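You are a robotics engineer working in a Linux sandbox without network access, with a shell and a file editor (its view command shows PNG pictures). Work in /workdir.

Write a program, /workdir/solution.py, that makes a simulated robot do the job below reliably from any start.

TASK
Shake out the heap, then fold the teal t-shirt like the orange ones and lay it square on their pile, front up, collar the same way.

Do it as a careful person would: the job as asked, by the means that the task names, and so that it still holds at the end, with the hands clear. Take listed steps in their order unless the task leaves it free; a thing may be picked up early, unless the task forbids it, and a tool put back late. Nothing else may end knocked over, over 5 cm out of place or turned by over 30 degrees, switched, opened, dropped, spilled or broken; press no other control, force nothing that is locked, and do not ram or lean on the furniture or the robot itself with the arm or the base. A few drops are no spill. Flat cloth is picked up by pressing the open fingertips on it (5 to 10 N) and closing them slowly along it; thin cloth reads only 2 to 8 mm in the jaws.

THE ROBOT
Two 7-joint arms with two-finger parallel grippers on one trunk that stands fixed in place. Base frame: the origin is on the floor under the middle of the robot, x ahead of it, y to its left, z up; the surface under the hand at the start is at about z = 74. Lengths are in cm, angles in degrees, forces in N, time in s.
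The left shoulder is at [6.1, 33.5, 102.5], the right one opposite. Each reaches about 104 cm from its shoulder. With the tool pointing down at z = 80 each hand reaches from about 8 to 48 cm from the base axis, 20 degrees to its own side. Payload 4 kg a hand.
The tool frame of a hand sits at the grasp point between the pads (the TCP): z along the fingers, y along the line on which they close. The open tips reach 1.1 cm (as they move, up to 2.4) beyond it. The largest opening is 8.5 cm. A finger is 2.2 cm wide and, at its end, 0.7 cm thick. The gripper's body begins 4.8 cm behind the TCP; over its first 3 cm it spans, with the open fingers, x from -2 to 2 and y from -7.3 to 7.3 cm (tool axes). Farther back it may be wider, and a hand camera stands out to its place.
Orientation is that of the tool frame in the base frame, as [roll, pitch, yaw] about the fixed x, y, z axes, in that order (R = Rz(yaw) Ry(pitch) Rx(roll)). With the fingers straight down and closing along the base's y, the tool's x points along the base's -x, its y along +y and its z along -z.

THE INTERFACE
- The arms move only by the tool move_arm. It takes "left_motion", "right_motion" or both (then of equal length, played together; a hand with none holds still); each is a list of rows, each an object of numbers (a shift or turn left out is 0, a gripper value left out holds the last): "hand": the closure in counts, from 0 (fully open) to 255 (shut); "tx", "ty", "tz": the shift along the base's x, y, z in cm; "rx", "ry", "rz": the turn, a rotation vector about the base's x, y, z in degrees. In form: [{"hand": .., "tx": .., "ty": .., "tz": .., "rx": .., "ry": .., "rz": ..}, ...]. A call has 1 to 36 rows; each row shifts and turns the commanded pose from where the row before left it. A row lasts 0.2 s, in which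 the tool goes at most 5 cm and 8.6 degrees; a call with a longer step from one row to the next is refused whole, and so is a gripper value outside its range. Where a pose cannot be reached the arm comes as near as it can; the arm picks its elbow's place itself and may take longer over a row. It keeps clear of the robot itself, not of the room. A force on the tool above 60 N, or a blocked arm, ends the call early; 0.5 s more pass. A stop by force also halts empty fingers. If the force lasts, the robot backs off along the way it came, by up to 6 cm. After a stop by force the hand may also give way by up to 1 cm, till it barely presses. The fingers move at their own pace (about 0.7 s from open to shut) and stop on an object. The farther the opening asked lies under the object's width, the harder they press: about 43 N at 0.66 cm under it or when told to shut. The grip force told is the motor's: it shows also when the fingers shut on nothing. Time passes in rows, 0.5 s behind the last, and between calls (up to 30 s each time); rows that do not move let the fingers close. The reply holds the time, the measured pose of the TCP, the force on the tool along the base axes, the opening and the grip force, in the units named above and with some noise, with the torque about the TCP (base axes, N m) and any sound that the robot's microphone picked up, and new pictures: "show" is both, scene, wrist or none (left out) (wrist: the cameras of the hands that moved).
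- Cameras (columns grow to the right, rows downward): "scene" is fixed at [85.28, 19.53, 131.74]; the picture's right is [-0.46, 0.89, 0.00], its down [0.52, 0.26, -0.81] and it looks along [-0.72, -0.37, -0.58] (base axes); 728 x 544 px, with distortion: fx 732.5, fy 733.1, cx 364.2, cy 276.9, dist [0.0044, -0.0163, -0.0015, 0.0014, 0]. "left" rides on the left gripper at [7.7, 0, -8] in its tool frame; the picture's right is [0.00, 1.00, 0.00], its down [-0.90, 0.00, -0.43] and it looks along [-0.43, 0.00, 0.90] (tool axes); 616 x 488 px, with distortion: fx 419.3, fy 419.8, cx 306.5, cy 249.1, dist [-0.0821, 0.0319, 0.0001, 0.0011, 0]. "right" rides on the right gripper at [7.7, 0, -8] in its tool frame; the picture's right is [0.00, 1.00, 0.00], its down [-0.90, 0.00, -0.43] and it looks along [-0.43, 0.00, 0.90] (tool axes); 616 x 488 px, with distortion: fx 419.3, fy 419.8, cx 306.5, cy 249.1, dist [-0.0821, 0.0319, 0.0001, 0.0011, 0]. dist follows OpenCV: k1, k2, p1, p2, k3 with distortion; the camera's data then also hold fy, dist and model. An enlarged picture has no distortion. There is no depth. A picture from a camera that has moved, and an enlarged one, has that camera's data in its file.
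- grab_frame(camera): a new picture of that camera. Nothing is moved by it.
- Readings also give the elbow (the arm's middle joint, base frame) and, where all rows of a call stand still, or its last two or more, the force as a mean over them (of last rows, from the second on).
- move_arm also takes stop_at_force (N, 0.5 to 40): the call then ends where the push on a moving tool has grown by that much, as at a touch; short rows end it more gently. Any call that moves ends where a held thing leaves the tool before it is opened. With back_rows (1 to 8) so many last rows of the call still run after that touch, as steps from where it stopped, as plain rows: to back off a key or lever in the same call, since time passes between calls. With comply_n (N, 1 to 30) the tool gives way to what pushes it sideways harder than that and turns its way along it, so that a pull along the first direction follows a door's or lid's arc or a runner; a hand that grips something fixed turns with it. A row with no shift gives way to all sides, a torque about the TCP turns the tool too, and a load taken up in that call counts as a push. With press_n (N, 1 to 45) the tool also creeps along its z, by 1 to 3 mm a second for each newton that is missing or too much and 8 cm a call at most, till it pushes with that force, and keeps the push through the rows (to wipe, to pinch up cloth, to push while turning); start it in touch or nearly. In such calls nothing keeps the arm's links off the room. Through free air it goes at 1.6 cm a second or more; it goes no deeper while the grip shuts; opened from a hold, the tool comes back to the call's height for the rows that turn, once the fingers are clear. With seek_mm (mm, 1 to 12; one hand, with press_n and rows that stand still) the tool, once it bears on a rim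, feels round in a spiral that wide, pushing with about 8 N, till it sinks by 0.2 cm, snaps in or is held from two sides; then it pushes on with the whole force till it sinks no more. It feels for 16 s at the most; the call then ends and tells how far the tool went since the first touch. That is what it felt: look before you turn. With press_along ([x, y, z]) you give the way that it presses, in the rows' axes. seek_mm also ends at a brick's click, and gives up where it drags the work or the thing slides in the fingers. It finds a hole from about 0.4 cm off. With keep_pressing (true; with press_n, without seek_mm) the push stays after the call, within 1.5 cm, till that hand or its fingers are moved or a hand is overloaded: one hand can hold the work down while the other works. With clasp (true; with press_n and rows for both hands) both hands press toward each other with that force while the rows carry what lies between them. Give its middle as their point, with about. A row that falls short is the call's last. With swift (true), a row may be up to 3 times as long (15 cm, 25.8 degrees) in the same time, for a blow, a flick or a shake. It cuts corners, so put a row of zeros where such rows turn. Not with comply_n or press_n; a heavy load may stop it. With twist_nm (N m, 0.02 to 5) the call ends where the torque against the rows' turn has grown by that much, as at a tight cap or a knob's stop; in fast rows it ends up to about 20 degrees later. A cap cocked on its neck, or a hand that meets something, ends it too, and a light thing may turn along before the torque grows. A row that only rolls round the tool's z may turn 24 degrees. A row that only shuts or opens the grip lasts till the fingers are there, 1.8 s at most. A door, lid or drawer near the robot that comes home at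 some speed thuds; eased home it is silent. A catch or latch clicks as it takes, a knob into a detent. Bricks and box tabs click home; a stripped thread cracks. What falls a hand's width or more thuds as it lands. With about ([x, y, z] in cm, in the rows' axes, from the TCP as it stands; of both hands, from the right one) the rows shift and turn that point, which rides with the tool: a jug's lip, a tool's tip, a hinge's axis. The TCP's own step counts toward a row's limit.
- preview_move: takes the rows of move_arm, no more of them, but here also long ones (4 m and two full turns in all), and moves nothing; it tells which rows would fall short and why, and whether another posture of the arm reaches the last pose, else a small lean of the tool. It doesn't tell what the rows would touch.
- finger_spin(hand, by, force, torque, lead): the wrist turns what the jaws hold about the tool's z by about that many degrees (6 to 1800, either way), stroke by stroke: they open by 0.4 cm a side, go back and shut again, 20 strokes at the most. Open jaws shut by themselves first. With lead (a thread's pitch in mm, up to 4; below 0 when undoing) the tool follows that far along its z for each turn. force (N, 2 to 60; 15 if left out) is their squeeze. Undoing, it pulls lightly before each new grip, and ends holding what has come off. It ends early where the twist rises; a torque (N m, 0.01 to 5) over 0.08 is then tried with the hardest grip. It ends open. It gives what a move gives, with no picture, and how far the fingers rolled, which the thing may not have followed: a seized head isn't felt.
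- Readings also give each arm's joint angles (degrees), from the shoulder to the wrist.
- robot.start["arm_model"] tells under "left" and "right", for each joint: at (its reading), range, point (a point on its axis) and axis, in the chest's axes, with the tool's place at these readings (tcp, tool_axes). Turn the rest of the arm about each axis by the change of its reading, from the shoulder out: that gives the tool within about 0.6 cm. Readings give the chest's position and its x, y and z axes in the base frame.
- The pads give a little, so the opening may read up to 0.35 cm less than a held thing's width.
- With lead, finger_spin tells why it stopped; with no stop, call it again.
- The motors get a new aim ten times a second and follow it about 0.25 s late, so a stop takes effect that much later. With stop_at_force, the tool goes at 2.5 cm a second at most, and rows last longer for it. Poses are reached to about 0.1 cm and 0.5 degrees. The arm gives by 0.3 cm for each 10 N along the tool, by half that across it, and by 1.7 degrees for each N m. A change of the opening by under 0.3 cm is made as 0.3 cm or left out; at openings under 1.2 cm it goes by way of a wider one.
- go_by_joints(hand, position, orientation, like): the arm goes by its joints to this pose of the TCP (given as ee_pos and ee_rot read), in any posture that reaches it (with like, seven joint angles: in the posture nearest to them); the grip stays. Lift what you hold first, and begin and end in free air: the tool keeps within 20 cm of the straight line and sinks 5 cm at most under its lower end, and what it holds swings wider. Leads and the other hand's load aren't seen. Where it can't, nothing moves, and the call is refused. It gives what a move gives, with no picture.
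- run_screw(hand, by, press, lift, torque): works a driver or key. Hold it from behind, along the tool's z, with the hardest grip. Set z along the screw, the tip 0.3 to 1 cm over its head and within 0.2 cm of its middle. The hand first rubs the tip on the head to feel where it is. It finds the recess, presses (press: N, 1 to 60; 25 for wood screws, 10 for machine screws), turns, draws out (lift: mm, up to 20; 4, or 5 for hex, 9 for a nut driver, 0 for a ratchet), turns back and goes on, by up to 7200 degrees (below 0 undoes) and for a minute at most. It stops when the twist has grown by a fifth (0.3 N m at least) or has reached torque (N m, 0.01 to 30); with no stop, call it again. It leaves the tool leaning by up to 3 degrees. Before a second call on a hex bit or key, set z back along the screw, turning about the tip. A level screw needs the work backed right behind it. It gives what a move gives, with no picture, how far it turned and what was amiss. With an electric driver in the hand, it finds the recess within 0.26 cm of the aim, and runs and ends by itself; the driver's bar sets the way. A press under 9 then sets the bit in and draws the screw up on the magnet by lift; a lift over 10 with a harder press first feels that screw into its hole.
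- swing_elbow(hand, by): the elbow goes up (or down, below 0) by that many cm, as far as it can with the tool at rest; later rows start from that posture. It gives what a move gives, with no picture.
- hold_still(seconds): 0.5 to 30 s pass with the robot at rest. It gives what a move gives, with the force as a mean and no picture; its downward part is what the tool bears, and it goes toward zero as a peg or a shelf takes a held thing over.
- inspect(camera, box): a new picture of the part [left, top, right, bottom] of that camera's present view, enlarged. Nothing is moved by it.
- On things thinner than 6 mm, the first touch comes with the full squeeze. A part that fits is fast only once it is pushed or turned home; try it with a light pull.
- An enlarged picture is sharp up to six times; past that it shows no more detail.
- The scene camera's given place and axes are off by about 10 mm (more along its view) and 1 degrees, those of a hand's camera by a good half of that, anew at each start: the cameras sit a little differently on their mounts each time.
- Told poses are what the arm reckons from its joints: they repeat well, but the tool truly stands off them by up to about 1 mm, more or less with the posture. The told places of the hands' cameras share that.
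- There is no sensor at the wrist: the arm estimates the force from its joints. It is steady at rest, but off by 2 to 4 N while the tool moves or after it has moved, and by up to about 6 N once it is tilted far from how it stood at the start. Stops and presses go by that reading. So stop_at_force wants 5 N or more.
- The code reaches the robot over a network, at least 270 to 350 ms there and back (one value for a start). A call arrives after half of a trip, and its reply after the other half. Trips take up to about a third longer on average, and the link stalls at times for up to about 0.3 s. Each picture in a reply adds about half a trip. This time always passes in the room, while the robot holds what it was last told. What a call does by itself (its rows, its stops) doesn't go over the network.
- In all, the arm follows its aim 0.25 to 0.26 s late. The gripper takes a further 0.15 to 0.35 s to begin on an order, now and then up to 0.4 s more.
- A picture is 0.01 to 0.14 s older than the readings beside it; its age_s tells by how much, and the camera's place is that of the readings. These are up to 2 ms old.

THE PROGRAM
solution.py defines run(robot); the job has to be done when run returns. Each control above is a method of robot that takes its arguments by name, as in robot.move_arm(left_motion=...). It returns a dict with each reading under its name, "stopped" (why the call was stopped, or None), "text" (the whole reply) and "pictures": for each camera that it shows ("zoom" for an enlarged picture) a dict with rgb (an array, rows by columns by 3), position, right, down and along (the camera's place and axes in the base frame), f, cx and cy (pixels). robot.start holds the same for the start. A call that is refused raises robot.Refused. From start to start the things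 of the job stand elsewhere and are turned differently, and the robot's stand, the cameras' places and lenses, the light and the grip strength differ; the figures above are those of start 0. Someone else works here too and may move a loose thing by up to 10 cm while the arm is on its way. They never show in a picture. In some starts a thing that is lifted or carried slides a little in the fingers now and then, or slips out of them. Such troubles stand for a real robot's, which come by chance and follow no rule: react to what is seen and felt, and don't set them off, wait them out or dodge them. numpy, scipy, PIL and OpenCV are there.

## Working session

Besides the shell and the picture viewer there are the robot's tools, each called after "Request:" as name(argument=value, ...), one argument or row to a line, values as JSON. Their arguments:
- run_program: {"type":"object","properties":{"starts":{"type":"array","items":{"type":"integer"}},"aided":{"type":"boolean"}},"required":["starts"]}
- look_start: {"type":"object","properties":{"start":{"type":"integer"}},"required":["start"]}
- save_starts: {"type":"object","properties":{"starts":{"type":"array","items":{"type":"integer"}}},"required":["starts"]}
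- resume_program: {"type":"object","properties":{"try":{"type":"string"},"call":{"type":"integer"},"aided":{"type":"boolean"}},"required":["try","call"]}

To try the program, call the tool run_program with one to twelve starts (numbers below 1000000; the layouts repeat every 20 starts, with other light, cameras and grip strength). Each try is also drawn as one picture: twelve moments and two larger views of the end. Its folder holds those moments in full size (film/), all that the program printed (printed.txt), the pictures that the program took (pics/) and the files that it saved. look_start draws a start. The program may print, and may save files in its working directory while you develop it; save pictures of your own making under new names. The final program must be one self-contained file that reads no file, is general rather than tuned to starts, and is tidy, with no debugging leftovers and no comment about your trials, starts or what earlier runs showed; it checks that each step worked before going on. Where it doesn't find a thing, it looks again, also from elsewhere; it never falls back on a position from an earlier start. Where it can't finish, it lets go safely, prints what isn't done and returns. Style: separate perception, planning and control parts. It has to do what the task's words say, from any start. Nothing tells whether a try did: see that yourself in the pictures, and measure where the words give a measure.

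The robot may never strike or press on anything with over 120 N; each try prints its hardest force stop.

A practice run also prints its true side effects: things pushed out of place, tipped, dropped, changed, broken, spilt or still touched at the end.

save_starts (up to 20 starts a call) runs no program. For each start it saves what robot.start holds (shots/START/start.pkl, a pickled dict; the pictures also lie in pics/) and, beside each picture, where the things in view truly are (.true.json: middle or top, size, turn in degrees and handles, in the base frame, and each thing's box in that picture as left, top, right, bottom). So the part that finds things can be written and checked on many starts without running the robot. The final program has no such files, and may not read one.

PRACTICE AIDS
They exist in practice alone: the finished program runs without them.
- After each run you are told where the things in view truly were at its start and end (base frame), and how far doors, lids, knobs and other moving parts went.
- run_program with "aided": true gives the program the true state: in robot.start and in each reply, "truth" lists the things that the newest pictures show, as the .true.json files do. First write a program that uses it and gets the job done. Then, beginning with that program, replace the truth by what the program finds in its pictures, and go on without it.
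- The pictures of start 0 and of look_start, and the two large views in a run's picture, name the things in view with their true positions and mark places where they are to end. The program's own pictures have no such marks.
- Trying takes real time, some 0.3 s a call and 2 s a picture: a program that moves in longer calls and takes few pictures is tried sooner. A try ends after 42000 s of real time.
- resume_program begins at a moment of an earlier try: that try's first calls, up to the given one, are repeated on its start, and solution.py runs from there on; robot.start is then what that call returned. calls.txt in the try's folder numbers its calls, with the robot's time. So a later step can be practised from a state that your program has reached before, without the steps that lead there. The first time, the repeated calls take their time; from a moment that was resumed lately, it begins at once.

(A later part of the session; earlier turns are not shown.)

View /workdir/dev/v.png

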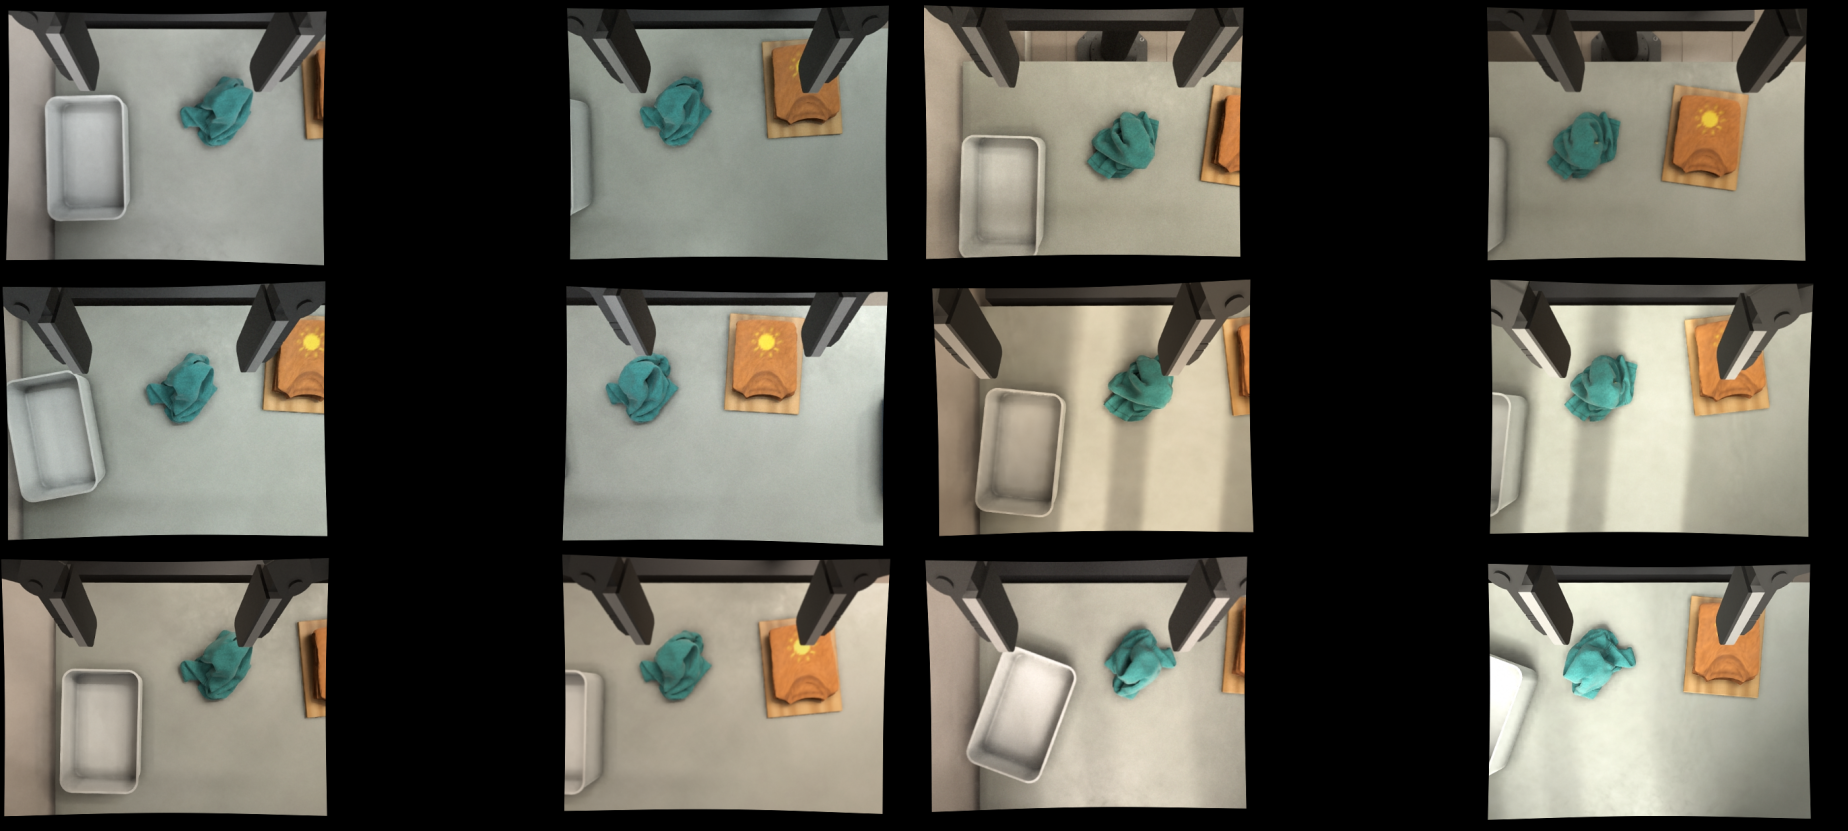

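```bash
cd /workdir; mkdir -p src; cat > src/a_head.py <<'E'
"""Shake out a heaped t-shirt, fold it like the ones on the pile and lay it on them.

The shirt is hung up and shaken, spread face down, folded at both sides and then
in half, and carried to the pile. Each step is chosen from fresh pictures of the
two hand cameras, so a step that went wrong is seen and done again.
Lengths are in cm and angles in degrees, in the robot's base frame.
"""
from dataclasses import dataclass
from itertools import product

import cv2
import numpy as np
from scipy.optimize import least_squares
from scipy.spatial import cKDTree
from scipy.spatial.transform import Rotation

SIDES = ("left", "right")
OUTWARD = {"left": 1.0, "right": -1.0}
TABLE_Z = 74.0


# ----------------------------------------------------------------------------
# Plane geometry
# ----------------------------------------------------------------------------

def unit(v):
    v = np.asarray(v, float)
    return v / (np.linalg.norm(v, axis=-1, keepdims=True) + 1e-9)


def heading(v):
    return float(np.degrees(np.arctan2(v[1], v[0])))


def direction(angle):
    return np.array([np.cos(np.radians(angle)), np.sin(np.radians(angle))])


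def leftward(v):
    """The vector(s) turned a quarter turn counter-clockwise."""
    v = np.asarray(v, float)
    return np.stack([-v[..., 1], v[..., 0]], axis=-1)


def wrap(angle, half=180.0):
    return (angle + half) % (2 * half) - half


def distance(a, b):
    return np.linalg.norm(np.asarray(a, float) - b, axis=-1)


@dataclass
class Frame:
    """A place and a heading on the table."""
    origin: np.ndarray
    angle: float

    @property
    def axes(self):
        ahead = direction(self.angle)
        return np.array([ahead, leftward(ahead)])

    def to_world(self, points):
        return self.origin + np.asarray(points, float) @ self.axes

    def to_local(self, points):
        return (np.asarray(points, float) - self.origin) @ self.axes.T


def resample(polygon, step):
    """Evenly spaced points round a closed polygon, with their outward normals."""
    ring = np.vstack([polygon, polygon[:1]]).astype(float)
    if cv2.contourArea(ring.astype(np.float32), oriented=True) < 0:
        ring = ring[::-1]
    along = np.r_[0, np.cumsum(distance(ring[1:], ring[:-1]))]

    def at(s):
        return np.column_stack([np.interp(s % along[-1], along, ring[:, k]) for k in (0, 1)])

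    s = np.linspace(0, along[-1], max(8, round(along[-1] / step)), endpoint=False)
    return at(s), -leftward(unit(at(s + 0.6) - at(s - 0.6)))


def rectangle(length, width):
    return np.array([[1, 1], [-1, 1], [-1, -1], [1, -1]]) * [length / 2, width / 2]

E
cat > src/b_perception.py <<'E'

# ----------------------------------------------------------------------------
# Perception: cameras
# ----------------------------------------------------------------------------

CELL = 0.2
MAP_ORIGIN = np.array([10.0, -70.0])
MAP_SHAPE = (500, 750)
MAP_POINTS = MAP_ORIGIN + CELL * np.indices(MAP_SHAPE, np.float32).transpose(1, 2, 0)


def camera_axes(picture):
    return np.column_stack([picture["right"], picture["down"], picture["along"]])


def project(picture, points):
    """Pixel column and row of points in a picture; far off it for points out of view."""
    local = (points - picture["position"]).astype(np.float32) @ camera_axes(picture).astype(np.float32)
    depth = np.maximum(local[..., 2], 0.01)
    x, y = local[..., 0] / depth, local[..., 1] / depth
    r2 = np.minimum(x * x + y * y, 2.0)
    k1, k2, p1, p2, k3 = (float(k) for k in picture["dist"])
    gain = 1 + r2 * (k1 + r2 * (k2 + r2 * k3))
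    column = picture["f"] * (x * gain + 2 * p1 * x * y + p2 * (r2 + 2 * x * x)) + picture["cx"]
    row = picture["fy"] * (y * gain + p1 * (r2 + 2 * y * y) + 2 * p2 * x * y) + picture["cy"]
    return np.where(r2 < 2.0, column, -99).astype(np.float32), row.astype(np.float32)


def pixel_rays(picture, pixels):
    """Unit rays through pixels, in the camera's own axes."""
    lens = np.array([[picture["f"], 0, picture["cx"]], [0, picture["fy"], picture["cy"]], [0, 0, 1]])
    flat = cv2.undistortPoints(np.array(pixels, float).reshape(-1, 1, 2), lens, np.array(picture["dist"], float))
    return unit(np.column_stack([flat.reshape(-1, 2), np.ones(len(flat))]))


def remounted(picture, mount):
    """The picture with its camera shifted and turned by a mount correction."""
    axes = camera_axes(picture)
    turned = axes @ Rotation.from_rotvec(mount[3:], degrees=True).as_matrix()
    return dict(picture, position=picture["position"] + axes @ mount[:3],
                right=turned[:, 0], down=turned[:, 1], along=turned[:, 2])


def finger_zone(picture):
    """The two lower corners of a hand camera's picture, where the open fingers show."""
    height, width = picture["rgb"].shape[:2]
    zone = np.zeros((height, width), np.uint8)
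    corner = np.array([[0, 0.70], [0.12, 0.58], [0.33, 0.58], [0.34, 0.80], [0.27, 1], [0, 1]])
    for outline in (corner, [1, 0] + corner * [-1, 1]):
        cv2.fillPoly(zone, [np.round(outline * [width, height]).astype(np.int32)], 1)
    return zone > 0


def match_features(pictures):
    """Pairs of rays to the same spot: both pictures' indices and both rays."""
    sift = cv2.SIFT_create(900, contrastThreshold=0.008)
    found = []
    for index, picture in enumerate(pictures):
        grey = cv2.GaussianBlur(cv2.cvtColor(picture["rgb"], cv2.COLOR_RGB2GRAY), (0, 0), 0.7)
        spots, looks = sift.detectAndCompute(grey, np.uint8(~finger_zone(picture)))
        if len(spots) > 10:
            found.append((index, pixel_rays(picture, [spot.pt for spot in spots]), looks))
    pairs = []
    for n, (i, rays_i, looks_i) in enumerate(found):
        for j, rays_j, looks_j in found[:n]:
            for best, second in cv2.BFMatcher().knnMatch(looks_i, looks_j, k=2):
                if best.distance < 0.75 * second.distance:
                    pairs.append((i, j, rays_i[best.queryIdx], rays_j[best.trainIdx]))
    return [np.array(column) for column in zip(*pairs)]


def calibrate_mounts(shots):
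    """Mount corrections of both hand cameras that make rays to the same spots meet.

    Returns None if the (side, picture) shots don't agree on enough spots.
    """
    matches = match_features([picture for _, picture in shots])
    if not matches:
        return None
    i, j, rays_i, rays_j = matches

    def misses(x):
        mounts = dict(zip(SIDES, x.reshape(2, 6)))
        pictures = [remounted(picture, mounts[side]) for side, picture in shots]
        places = np.array([picture["position"] for picture in pictures])
        axes = np.array([camera_axes(picture) for picture in pictures])
        a, b = np.einsum("nij,nj->ni", axes[i], rays_i), np.einsum("nij,nj->ni", axes[j], rays_j)
        base, normal = places[j] - places[i], np.cross(a, b)
        spread = np.linalg.norm(normal, axis=1) + 1e-9
        reach = np.sum(np.cross(base, b) * normal, axis=1) / spread ** 2
        pixels = 300 * np.sum(base * normal, axis=1) / spread / (np.abs(reach) + 1)
        height = places[i, 2] + reach * a[:, 2] - TABLE_Z
        return pixels, (spread > 0.12) & (height > -6) & (height < 16)

    x = np.zeros(12)
    for gate in (25.0, 4.0, 1.5):
        pixels, usable = misses(x)
        keep = usable & (np.abs(pixels) < gate)
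        x = least_squares(lambda v: np.r_[misses(v)[0][keep], v / 1.2], x, loss="soft_l1", f_scale=gate / 4).x
    if keep.sum() < 100 or np.abs(x).max() > 3:
        return None
    return dict(zip(SIDES, x.reshape(2, 6)))


# ----------------------------------------------------------------------------
# Perception: the table seen from above
# ----------------------------------------------------------------------------

def balanced_colours(rgb):
    """Red, green and blue planes with the colour cast of the grey table taken out."""
    image = cv2.GaussianBlur(rgb, (0, 0), 0.8).astype(np.float32) + 4
    sample = image[::4, ::4].reshape(-1, 3)
    grey = sample[(sample.max(1) < 1.4 * sample.min(1)) & (sample[:, 1] > 70) & (sample.max(1) < 250)]
    if len(grey) > 200:
        cast = np.median(grey, axis=0)
        image *= cast.mean() / cast
    return image.transpose(2, 0, 1)


class Overhead:
    """Hand camera pictures of one moment, projected onto level planes."""

    def __init__(self, pictures):
        self.pictures = list(pictures)
        self.layers = [self._classify(picture) for picture in self.pictures]
        self._maps = {}

    @staticmethod
    def _classify(picture):
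        r, g, b = balanced_colours(picture["rgb"])
        layers = {
            "teal": (g > 1.3 * r) & (b < 1.22 * g) & (b > 0.72 * g) & (g > 22),
            "yellow": (g > 0.78 * r) & (g > 1.75 * b) & (r > 0.85 * g) & (g > 80),
            "orange": (r > 1.42 * g) & (r > 2.0 * b) & (r > 45),
            "warm": (r > 1.12 * g) & (r > 1.5 * b) & (r > 60),
        }
        layers["seen"] = ~finger_zone(picture) | layers["teal"] | layers["yellow"] | layers["warm"]
        layers = {name: layer.astype(np.float32) for name, layer in layers.items()}
        layers["shade"] = np.log(r + g + b)
        return layers

    def planes(self, name, height):
        """One layer of every picture, as it falls on the plane so high above the table."""
        if height not in self._maps:
            points = np.dstack([MAP_POINTS, np.full(MAP_SHAPE, TABLE_Z + height, np.float32)])
            self._maps[height] = [project(picture, points) for picture in self.pictures]
        return np.array([cv2.remap(layers[name], *pixels, cv2.INTER_LINEAR)
                         for layers, pixels in zip(self.layers, self._maps[height])])

    def seen(self, height):
        return self.planes("seen", height) > 0.99

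    def mask(self, names, height):
        """Where every camera that sees the spot finds one of these colours."""
        seen = self.seen(height)
        found = sum(self.planes(name, height) for name in names) > 0.5
        return (found | ~seen).all(axis=0) & found.any(axis=0)

    def slopes(self, height):
        """Per picture, the brightness gradient on a plane; zero where it isn't seen."""
        result = []
        for shade, seen in zip(self.planes("shade", height), self.seen(height)):
            inner = cv2.erode(np.uint8(seen), np.ones((7, 7), np.uint8))
            shade = cv2.GaussianBlur(shade, (0, 0), 1.0)
            result.append(np.dstack(np.gradient(shade)) * inner[..., None])
        return result


def cells(points):
    index = np.round((np.asarray(points) - MAP_ORIGIN) / CELL).astype(int)
    return np.clip(index[..., 0], 0, MAP_SHAPE[0] - 1), np.clip(index[..., 1], 0, MAP_SHAPE[1] - 1)


def painted(*polygons):
    mask = np.zeros(MAP_SHAPE, np.uint8)
    for polygon in polygons:
        corners = np.round(8 * (polygon - MAP_ORIGIN)[:, ::-1] / CELL).astype(np.int32)
        cv2.fillPoly(mask, [corners], 1, shift=3)
    return mask > 0


@dataclass
class Patch:
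    """The largest connected piece of a mask, with its holes filled."""
    mask: np.ndarray
    outline: np.ndarray
    normals: np.ndarray

    @classmethod
    def largest(cls, mask, least_area):
        mask = cv2.morphologyEx(np.uint8(mask), cv2.MORPH_CLOSE, np.ones((3, 3), np.uint8))
        mask = cv2.morphologyEx(mask, cv2.MORPH_OPEN, np.ones((3, 3), np.uint8))
        contours, _ = cv2.findContours(mask, cv2.RETR_EXTERNAL, cv2.CHAIN_APPROX_NONE)
        contour = max(contours, key=cv2.contourArea, default=None)
        if contour is None or cv2.contourArea(contour) * CELL ** 2 < least_area:
            return None
        polygon = MAP_ORIGIN + CELL * contour[:, 0, ::-1]
        return cls(painted(polygon), *resample(polygon, 0.4))

    @property
    def area(self):
        return self.mask.sum() * CELL ** 2

    @property
    def points(self):
        return MAP_POINTS[self.mask].astype(float)

    @property
    def centre(self):
        return self.points.mean(axis=0)


def find_cloth(view, height=0.4):
    """The teal shirt; its yellow print counts as part of it."""
    teal = view.mask(["teal"], height)
    near = cv2.dilate(np.uint8(teal), np.ones((15, 15), np.uint8)) > 0
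    return Patch.largest(teal | (view.mask(["teal", "yellow"], height) & near), 60)


def find_print(view, patch, height):
    """The middle of the yellow print on a patch, or None if little of it shows."""
    yellow = Patch.largest(view.mask(["yellow"], height) & patch.mask, 4)
    return None if yellow is None else yellow.centre


def find_table_edge(view):
    """x of the table's near edge: the farthest line across that runs all the way."""
    steps = np.max([np.abs(slope[..., 0]) for slope in view.slopes(0.0)], axis=0)
    steps = cv2.dilate(steps, np.ones((3, 1), np.uint8))
    across = np.abs(MAP_POINTS[0, :, 1]) < 40
    share = (steps[:, across] > 0.025).mean(axis=1) * (MAP_POINTS[:, 0, 0] < 38)
    rows = np.flatnonzero(share > 0.7)
    return float(MAP_POINTS[rows[-1], 0, 0]) - 0.5 if len(rows) else None


TUB_SIZE, TUB_HEIGHT = (32.0, 20.0), 8.5


def find_tub(view):
    """Frame of the tub, from the straight parts of its rim; None if no rim is found."""
    slopes = view.slopes(TUB_HEIGHT)
    rim, normals = resample(rectangle(TUB_SIZE[0] - 0.7, TUB_SIZE[1] - 0.7), 1.0)
    straight = distance(np.abs(rim), np.abs(rim).max(axis=0)) > 3.5
    rim, normals = rim[straight], normals[straight]
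    centres = np.stack(np.meshgrid(np.arange(40, 86, 0.8), np.arange(-58, -14, 0.8)), axis=-1).reshape(-1, 2)
    best, place = 0.0, None
    for angle in np.arange(-90, 90, 3.0):
        axes = Frame(np.zeros(2), angle).axes
        score = np.zeros(len(centres))
        for k in (0, 1):
            ridge = np.max([np.abs(slope[::2, ::2] @ axes[k].astype(np.float32)) for slope in slopes], axis=0)
            ridge = cv2.dilate(np.minimum(ridge, 0.03), np.ones((3, 3), np.uint8))
            rows, columns = cells(centres[:, None] + rim[np.abs(normals[:, k]) > 0.9] @ axes)
            score += ridge[rows // 2, columns // 2].sum(axis=1) / (0.03 * len(rim))
        if score.max() > best:
            best, place = score.max(), Frame(centres[score.argmax()], angle)
    return place if best > 0.55 else None


PILE_HEIGHT, BOARD_HEIGHT = 4.6, 0.9
FOLDED_LENGTH, FOLDED_WIDTH = 22.9, 18.9


def fit_box(points):
    """Frame and size of the smallest rectangle round points, headed along its length."""
    centre, size, angle = cv2.minAreaRect(np.float32(points))
    return Frame(np.array(centre), angle + 90 * (size[1] > size[0])), np.array(sorted(size, reverse=True))


def find_board(view):
    """Outline round the board and the pile on it."""
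    warm = Patch.largest(view.mask(["warm", "yellow"], BOARD_HEIGHT) & (MAP_POINTS[..., 0] > 15), 80)
    return None if warm is None else cv2.convexHull(np.float32(warm.outline))[:, 0].astype(float)


def find_pile(view):
    """Frame of the top folded shirt, headed toward its collar; None if not all of it shows."""
    top = Patch.largest(view.mask(["orange", "yellow"], PILE_HEIGHT - 0.6), 300)
    if top is None:
        return None
    frame, size = fit_box(top.outline)
    sun = find_print(view, top, PILE_HEIGHT)
    if sun is None or np.abs(size - [FOLDED_LENGTH, FOLDED_WIDTH]).max() > 2.5:
        return None
    return Frame(frame.origin, wrap(frame.angle + 180 * (frame.to_local(sun)[0] > 0)))


# ----------------------------------------------------------------------------
# Perception: the shirt's shape
# ----------------------------------------------------------------------------

# The flat shirt in its own frame: from the collar's tips down to the hem, and sideways.
SHIRT_LENGTH, HALF_WIDTH = 44.0, 16.0
HALF_OUTLINE = np.array([[1.7, 0], [1.3, 3.2], [0, 5.4], [1.2, 6.6], [4.6, 13.1], [10.5, 24.7],
                         [19.6, 20.4], [18.6, HALF_WIDTH], [SHIRT_LENGTH, HALF_WIDTH]])
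SHIRT_OUTLINE = np.vstack([HALF_OUTLINE, HALF_OUTLINE[:0:-1] * [1, -1]])
SHIRT_POINTS, SHIRT_NORMALS = resample(SHIRT_OUTLINE, 0.8)


def shoulder_point(sideways):
    return np.array([np.interp(abs(sideways), HALF_OUTLINE[:6, 1], HALF_OUTLINE[:6, 0]), sideways])


class ShirtFit:
    """The flat shirt's outline laid over the part of the cloth's outline that it matches."""

    def __init__(self, cloth, frame):
        self.cloth, self.frame = cloth, frame
        self.tree = cKDTree(np.hstack([cloth.outline, 1.5 * cloth.normals]))
        for reach in (2.0, 1.4, 1.0, 0.8, 0.8):
            self.frame = self._aligned(self.frame, np.ones(len(SHIRT_POINTS)), reach)
        self.gaps = self._nearest(self.frame)[0]
        self.covered = (painted(self.frame.to_world(SHIRT_OUTLINE)) & cloth.mask).sum() * CELL ** 2
        self.score = 0.8 * np.exp(-(self.gaps / 1.1) ** 2).sum() + 0.04 * self.covered

    def _nearest(self, frame):
        return self.tree.query(np.hstack([frame.to_world(SHIRT_POINTS), 1.5 * SHIRT_NORMALS @ frame.axes]))

    def _aligned(self, frame, weights, reach):
        gaps, index = self._nearest(frame)
        points, normals = frame.to_world(SHIRT_POINTS), self.cloth.normals[index]
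        weights = weights * np.exp(-(gaps / reach) ** 2) + 1e-9
        pivot = np.average(points, axis=0, weights=weights)
        rows = np.column_stack([normals, np.sum(leftward(points - pivot) * normals, axis=1)])
        errors = np.sum((self.cloth.outline[index] - points) * normals, axis=1)
        step = np.linalg.solve((rows.T * weights) @ rows + np.diag([0.3, 0.3, 30]), (rows.T * weights) @ errors)
        turn = Frame(pivot + step[:2], np.degrees(step[2]))
        return Frame(turn.to_world(frame.origin - pivot), frame.angle + turn.angle)

    def near(self, spot, radius):
        """The frame that fits best round one spot of the shirt, and the share that matches there."""
        nearness = distance(SHIRT_POINTS, spot) / radius
        frame = self.frame
        for reach in (2.0, 1.2, 0.8):
            frame = self._aligned(frame, np.exp(-(nearness / 1.6) ** 2), reach)
        return frame, float(np.mean(self._nearest(frame)[0][nearness < 1] < 0.9))

    @classmethod
    def best(cls, cloth):
        """Try the outline at all places along the cloth's own, and keep the best."""
        tree = cKDTree(np.hstack([cloth.outline, 2.5 * cloth.normals]))
        points, normals = SHIRT_POINTS[::4], SHIRT_NORMALS[::4]
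        frames = []
        for i, j in product(range(0, len(cloth.outline), 5), range(0, len(points), 2)):
            frame = Frame(np.zeros(2), heading(cloth.normals[i]) - heading(normals[j]))
            frames.append(Frame(cloth.outline[i] - frame.to_world(points[j]), frame.angle))
        laid = np.array([np.hstack([f.to_world(points), 2.5 * normals @ f.axes]) for f in frames])
        gaps = tree.query(laid, distance_upper_bound=4.0)[0]
        starts = []
        for index in np.argsort(-np.exp(-(gaps / 2.0) ** 2).sum(axis=1))[:150]:
            frame = frames[index]
            if all(distance(frame.origin, f.origin) > 4 or abs(wrap(frame.angle - f.angle)) > 12 for f in starts):
                starts.append(frame)
        return max((cls(cloth, frame) for frame in starts[:14]), key=lambda fit: fit.score)

E
cat > dev/lib2.py <<'E'
import glob, json, pickle, time, re, sys
for _f in sorted(glob.glob('/workdir/src/[a-y]_*.py')): exec(compile(open(_f).read(),_f,'exec'))
def L(f): return pickle.load(open(f,'rb'))
def natsort(fs): return sorted(fs,key=lambda f:[int(x) if x.isdigit() else x for x in re.split(r'(\d+)',f)])
def px(p,k=1): return (int(round(k*(p[1]-MAP_ORIGIN[1])/CELL)),int(round(k*(p[0]-MAP_ORIGIN[0])/CELL)))
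def grid(ims,cols,name='/workdir/dev/v.png'):
    ims=list(ims)
    while len(ims)%cols: ims.append(np.zeros_like(ims[0]))
    cv2.imwrite(name,np.vstack([np.hstack(ims[i:i+cols]) for i in range(0,len(ims),cols)])[:,:,::-1])
def rgbview(view,h=0.4):
    seen=view.seen(h).astype(np.float32); ims=[cv2.remap(p['rgb'],*m,cv2.INTER_LINEAR) for p,m in zip(view.pictures,view._maps[h])]
    return (sum(i*s[...,None] for i,s in zip(ims,seen))/np.maximum(seen.sum(0),1)[...,None]).astype(np.uint8)
def poly(im,P,col,k=1,closed=True): cv2.polylines(im,[np.array([px(p,k) for p in P],np.int32)],closed,col,1)
def crop(im,x0=17,x1=82,y0=-32,y1=32,k=1):
    a,b=px((x0,y0),k),px((x1,y1),k); return im[a[1]:b[1],a[0]:b[0]].copy()
def label(im,t,y=13): cv2.putText(im,str(t),(3,y),0,0.45,(255,0,0),1); return im
E
python3 - <<'E'
exec(open('dev/lib2.py').read())
fixes={}; ims=[]
for s in range(12):
    t=time.time(); fx=calibrate_mounts([(x,L(f'runs/004_start{s}/cal{i}.pkl')['pictures'][x]) for i in range(5) for x in SIDES]); fixes[s]=fx; t1=time.time()
    r=L(f'runs/004_start{s}/cal4.pkl'); v=Overhead([remounted(r['pictures'][x],fx[x]) for x in SIDES])
    e=find_table_edge(v); t2=time.time(); tub=find_tub(v); t3=time.time(); b=find_board(v); p=find_pile(v); c=find_cloth(v)
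    T={t['name']:t for t in r['truth'][::-1]}; tt=T['laundry tub']; tp=max([t for t in r['truth'] if 'orange' in t['name']],key=lambda t:t['centre'][2])
    print(s,'edge',round(e,1),'tub err',(tub.origin-tt['centre'][:2]).round(1),wrap(tub.angle-tt['yaw']-90,90),'pile err',p and ((p.origin-tp['centre'][:2]).round(1),round(wrap(p.angle-tp['yaw']-90),1)),np.round([t1-t,t2-t1,t3-t2,time.time()-t3],2))
    im=rgbview(v); poly(im,tub.to_world(rectangle(*TUB_SIZE)),(255,0,0)); poly(im,b,(0,0,255)); poly(im,c.outline,(255,0,255)); poly(im,[(e,-60),(e,60)],(0,255,0))
    if p: poly(im,p.to_world(rectangle(22.9,18.9)),(0,255,0))
    ims.append(cv2.resize(crop(im,12,92,-62,62),None,fx=0.72,fy=0.72,interpolation=cv2.INTER_AREA))
pickle.dump(fixes,open('dev/fix004.pkl','wb')); grid(ims,4)
E
```

```text
Traceback (most recent call last):
  File "<stdin>", line 7, in <module>
KeyError: 'laundry tub'
```

View /workdir/dev/v.png

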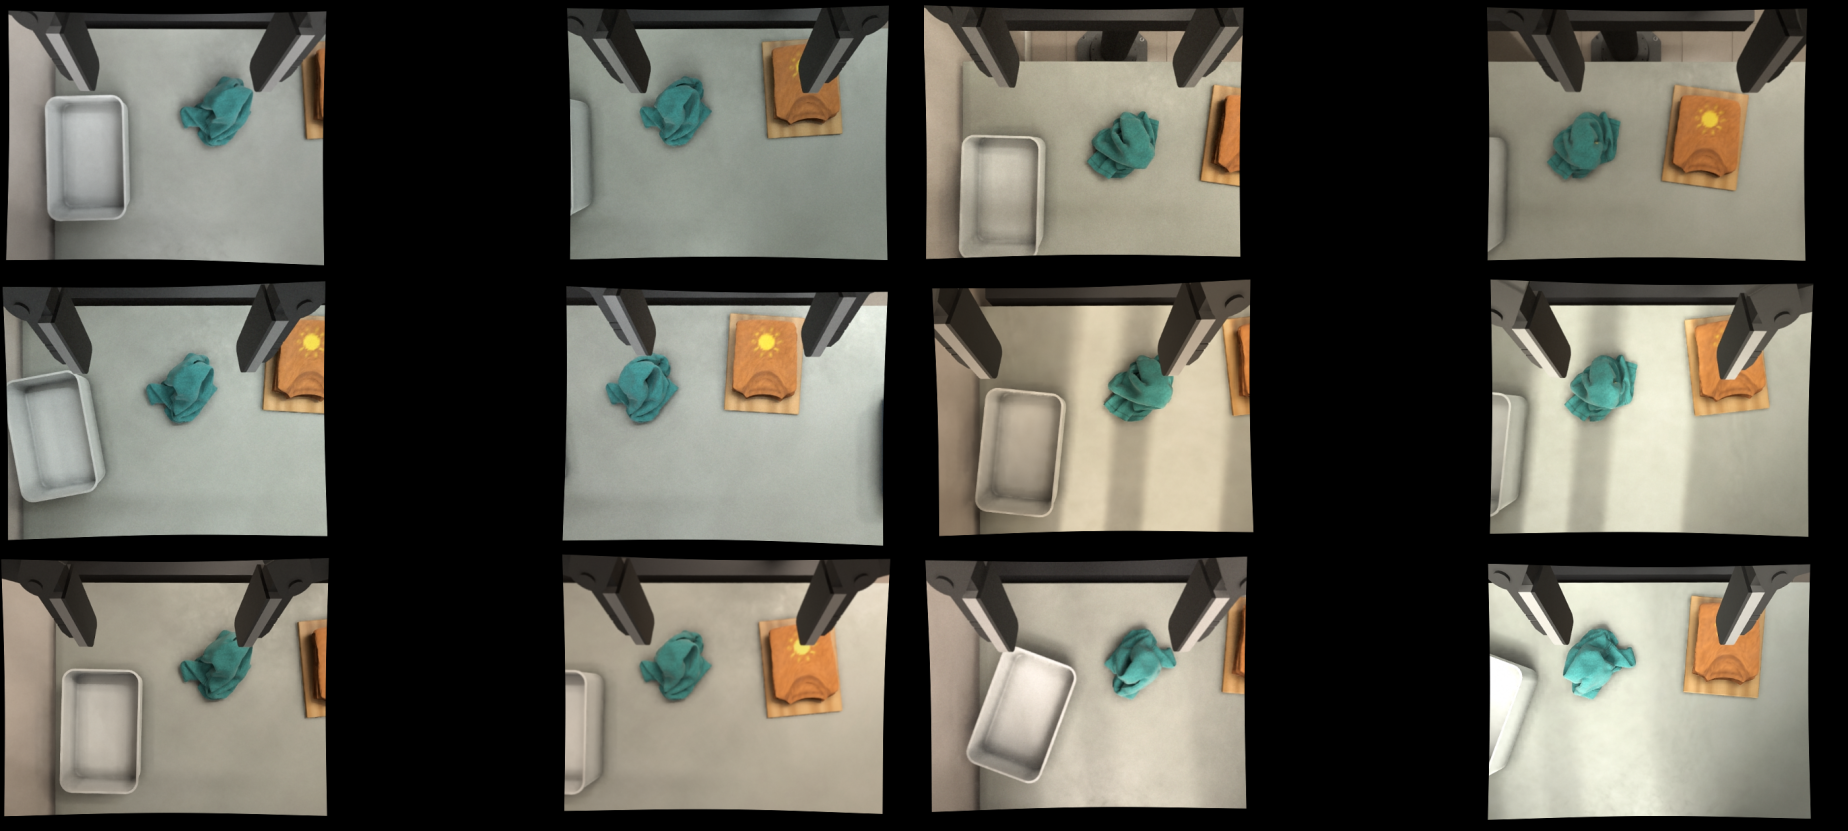

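```bash
cd /workdir; ls -la . src dev runs | head -100; wc -l src/* dev/*.py
```

```text
.:
total 52
drwxr-xr-x  9 agent agent  4096 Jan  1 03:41 .
drwxr-xr-x 22 root  root   4096 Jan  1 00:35 ..
drwxr-xr-x  2 agent agent  4096 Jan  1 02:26 __pycache__
drwxr-xr-x  2 agent agent  4096 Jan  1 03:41 dev
drwxr-xr-x  2 agent agent  4096 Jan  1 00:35 pics
drwxr-xr-x 18 agent agent  4096 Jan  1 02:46 runs
drwxr-xr-x 22 agent agent  4096 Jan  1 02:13 shots
-rw-r--r--  1 agent agent 12716 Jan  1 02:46 solution.py
drwxr-xr-x  2 agent agent  4096 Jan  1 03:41 src
drwxr-xr-x  3 agent agent  4096 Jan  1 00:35 start0

dev:
total 15156
drwxr-xr-x 2 agent agent    4096 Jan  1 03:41 .
drwxr-xr-x 9 agent agent    4096 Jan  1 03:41 ..
-rw-r--r-- 1 agent agent    3098 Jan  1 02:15 base.py
-rw-r--r-- 1 agent agent    2576 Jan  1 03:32 calib.py
-rw-r--r-- 1 agent agent    2159 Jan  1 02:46 common.py
-rw-r--r-- 1 agent agent     759 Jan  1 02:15 e1.py
-rw-r--r-- 1 agent agent    3177 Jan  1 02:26 e2.py
-rw-r--r-- 1 agent agent    4028 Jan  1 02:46 e3.py
-rw-r--r-- 1 agent agent    2125 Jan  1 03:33 fix004.pkl
-rw-r--r-- 1 agent agent    1894 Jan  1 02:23 kin.py
-rw-r--r-- 1 agent agent     549 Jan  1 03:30 lib.py
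-rw-r--r-- 1 agent agent    1194 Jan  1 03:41 lib2.py
-rw-r--r-- 1 agent agent 3515569 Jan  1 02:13 m0.png
-rw-r--r-- 1 agent agent 3441157 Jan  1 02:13 m1.png
-rw-r--r-- 1 agent agent 3558700 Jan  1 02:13 m2.png
-rw-r--r-- 1 agent agent 3584777 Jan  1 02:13 m3.png
-rw-r--r-- 1 agent agent    3649 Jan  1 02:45 mock.py
-rw-r--r-- 1 agent agent     594 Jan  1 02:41 mont.py
-rw-r--r-- 1 agent agent    1029 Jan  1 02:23 t_reach.py
-rw-r--r-- 1 agent agent 1342500 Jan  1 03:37 v.png
-rw-r--r-- 1 agent agent    1538 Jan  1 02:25 vis.py

runs:
total 72
drwxr-xr-x 18 agent agent 4096 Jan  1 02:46 .
drwxr-xr-x  9 agent agent 4096 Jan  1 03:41 ..
drwxr-xr-x  4 agent agent 4096 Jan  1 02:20 002_start3
drwxr-xr-x  4 agent agent 4096 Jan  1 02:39 003_start3
drwxr-xr-x  4 agent agent 4096 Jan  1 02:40 003_start4
drwxr-xr-x  4 agent agent 4096 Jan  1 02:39 003_start6
drwxr-xr-x  4 agent agent 4096 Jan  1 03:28 004_start0
drwxr-xr-x  4 agent agent 4096 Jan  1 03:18 004_start1
drwxr-xr-x  4 agent agent 4096 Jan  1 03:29 004_start10
drwxr-xr-x  4 agent agent 4096 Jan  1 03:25 004_start11
drwxr-xr-x  4 agent agent 4096 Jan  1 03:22 004_start2
drwxr-xr-x  4 agent agent 4096 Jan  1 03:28 004_start3
drwxr-xr-x  4 agent agent 4096 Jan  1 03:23 004_start4
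drwxr-xr-x  4 agent agent 4096 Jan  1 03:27 004_start5
drwxr-xr-x  4 agent agent 4096 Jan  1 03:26 004_start6
drwxr-xr-x  4 agent agent 4096 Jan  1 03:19 004_start7
drwxr-xr-x  4 agent agent 4096 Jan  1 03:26 004_start8
drwxr-xr-x  4 agent agent 4096 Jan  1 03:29 004_start9

src:
total 32
drwxr-xr-x 2 agent agent  4096 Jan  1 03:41 .
drwxr-xr-x 9 agent agent  4096 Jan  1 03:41 ..
-rw-r--r-- 1 agent agent  2609 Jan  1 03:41 a_head.py
-rw-r--r-- 1 agent agent 16436 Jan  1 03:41 b_perception.py
   87 src/a_head.py
  355 src/b_perception.py
   64 dev/base.py
   40 dev/calib.py
   38 dev/common.py
   14 dev/e1.py
   53 dev/e2.py
   56 dev/e3.py
   36 dev/kin.py
   10 dev/lib.py
   16 dev/lib2.py
   49 dev/mock.py
   10 dev/mont.py
   19 dev/t_reach.py
   27 dev/vis.py
  874 total
```

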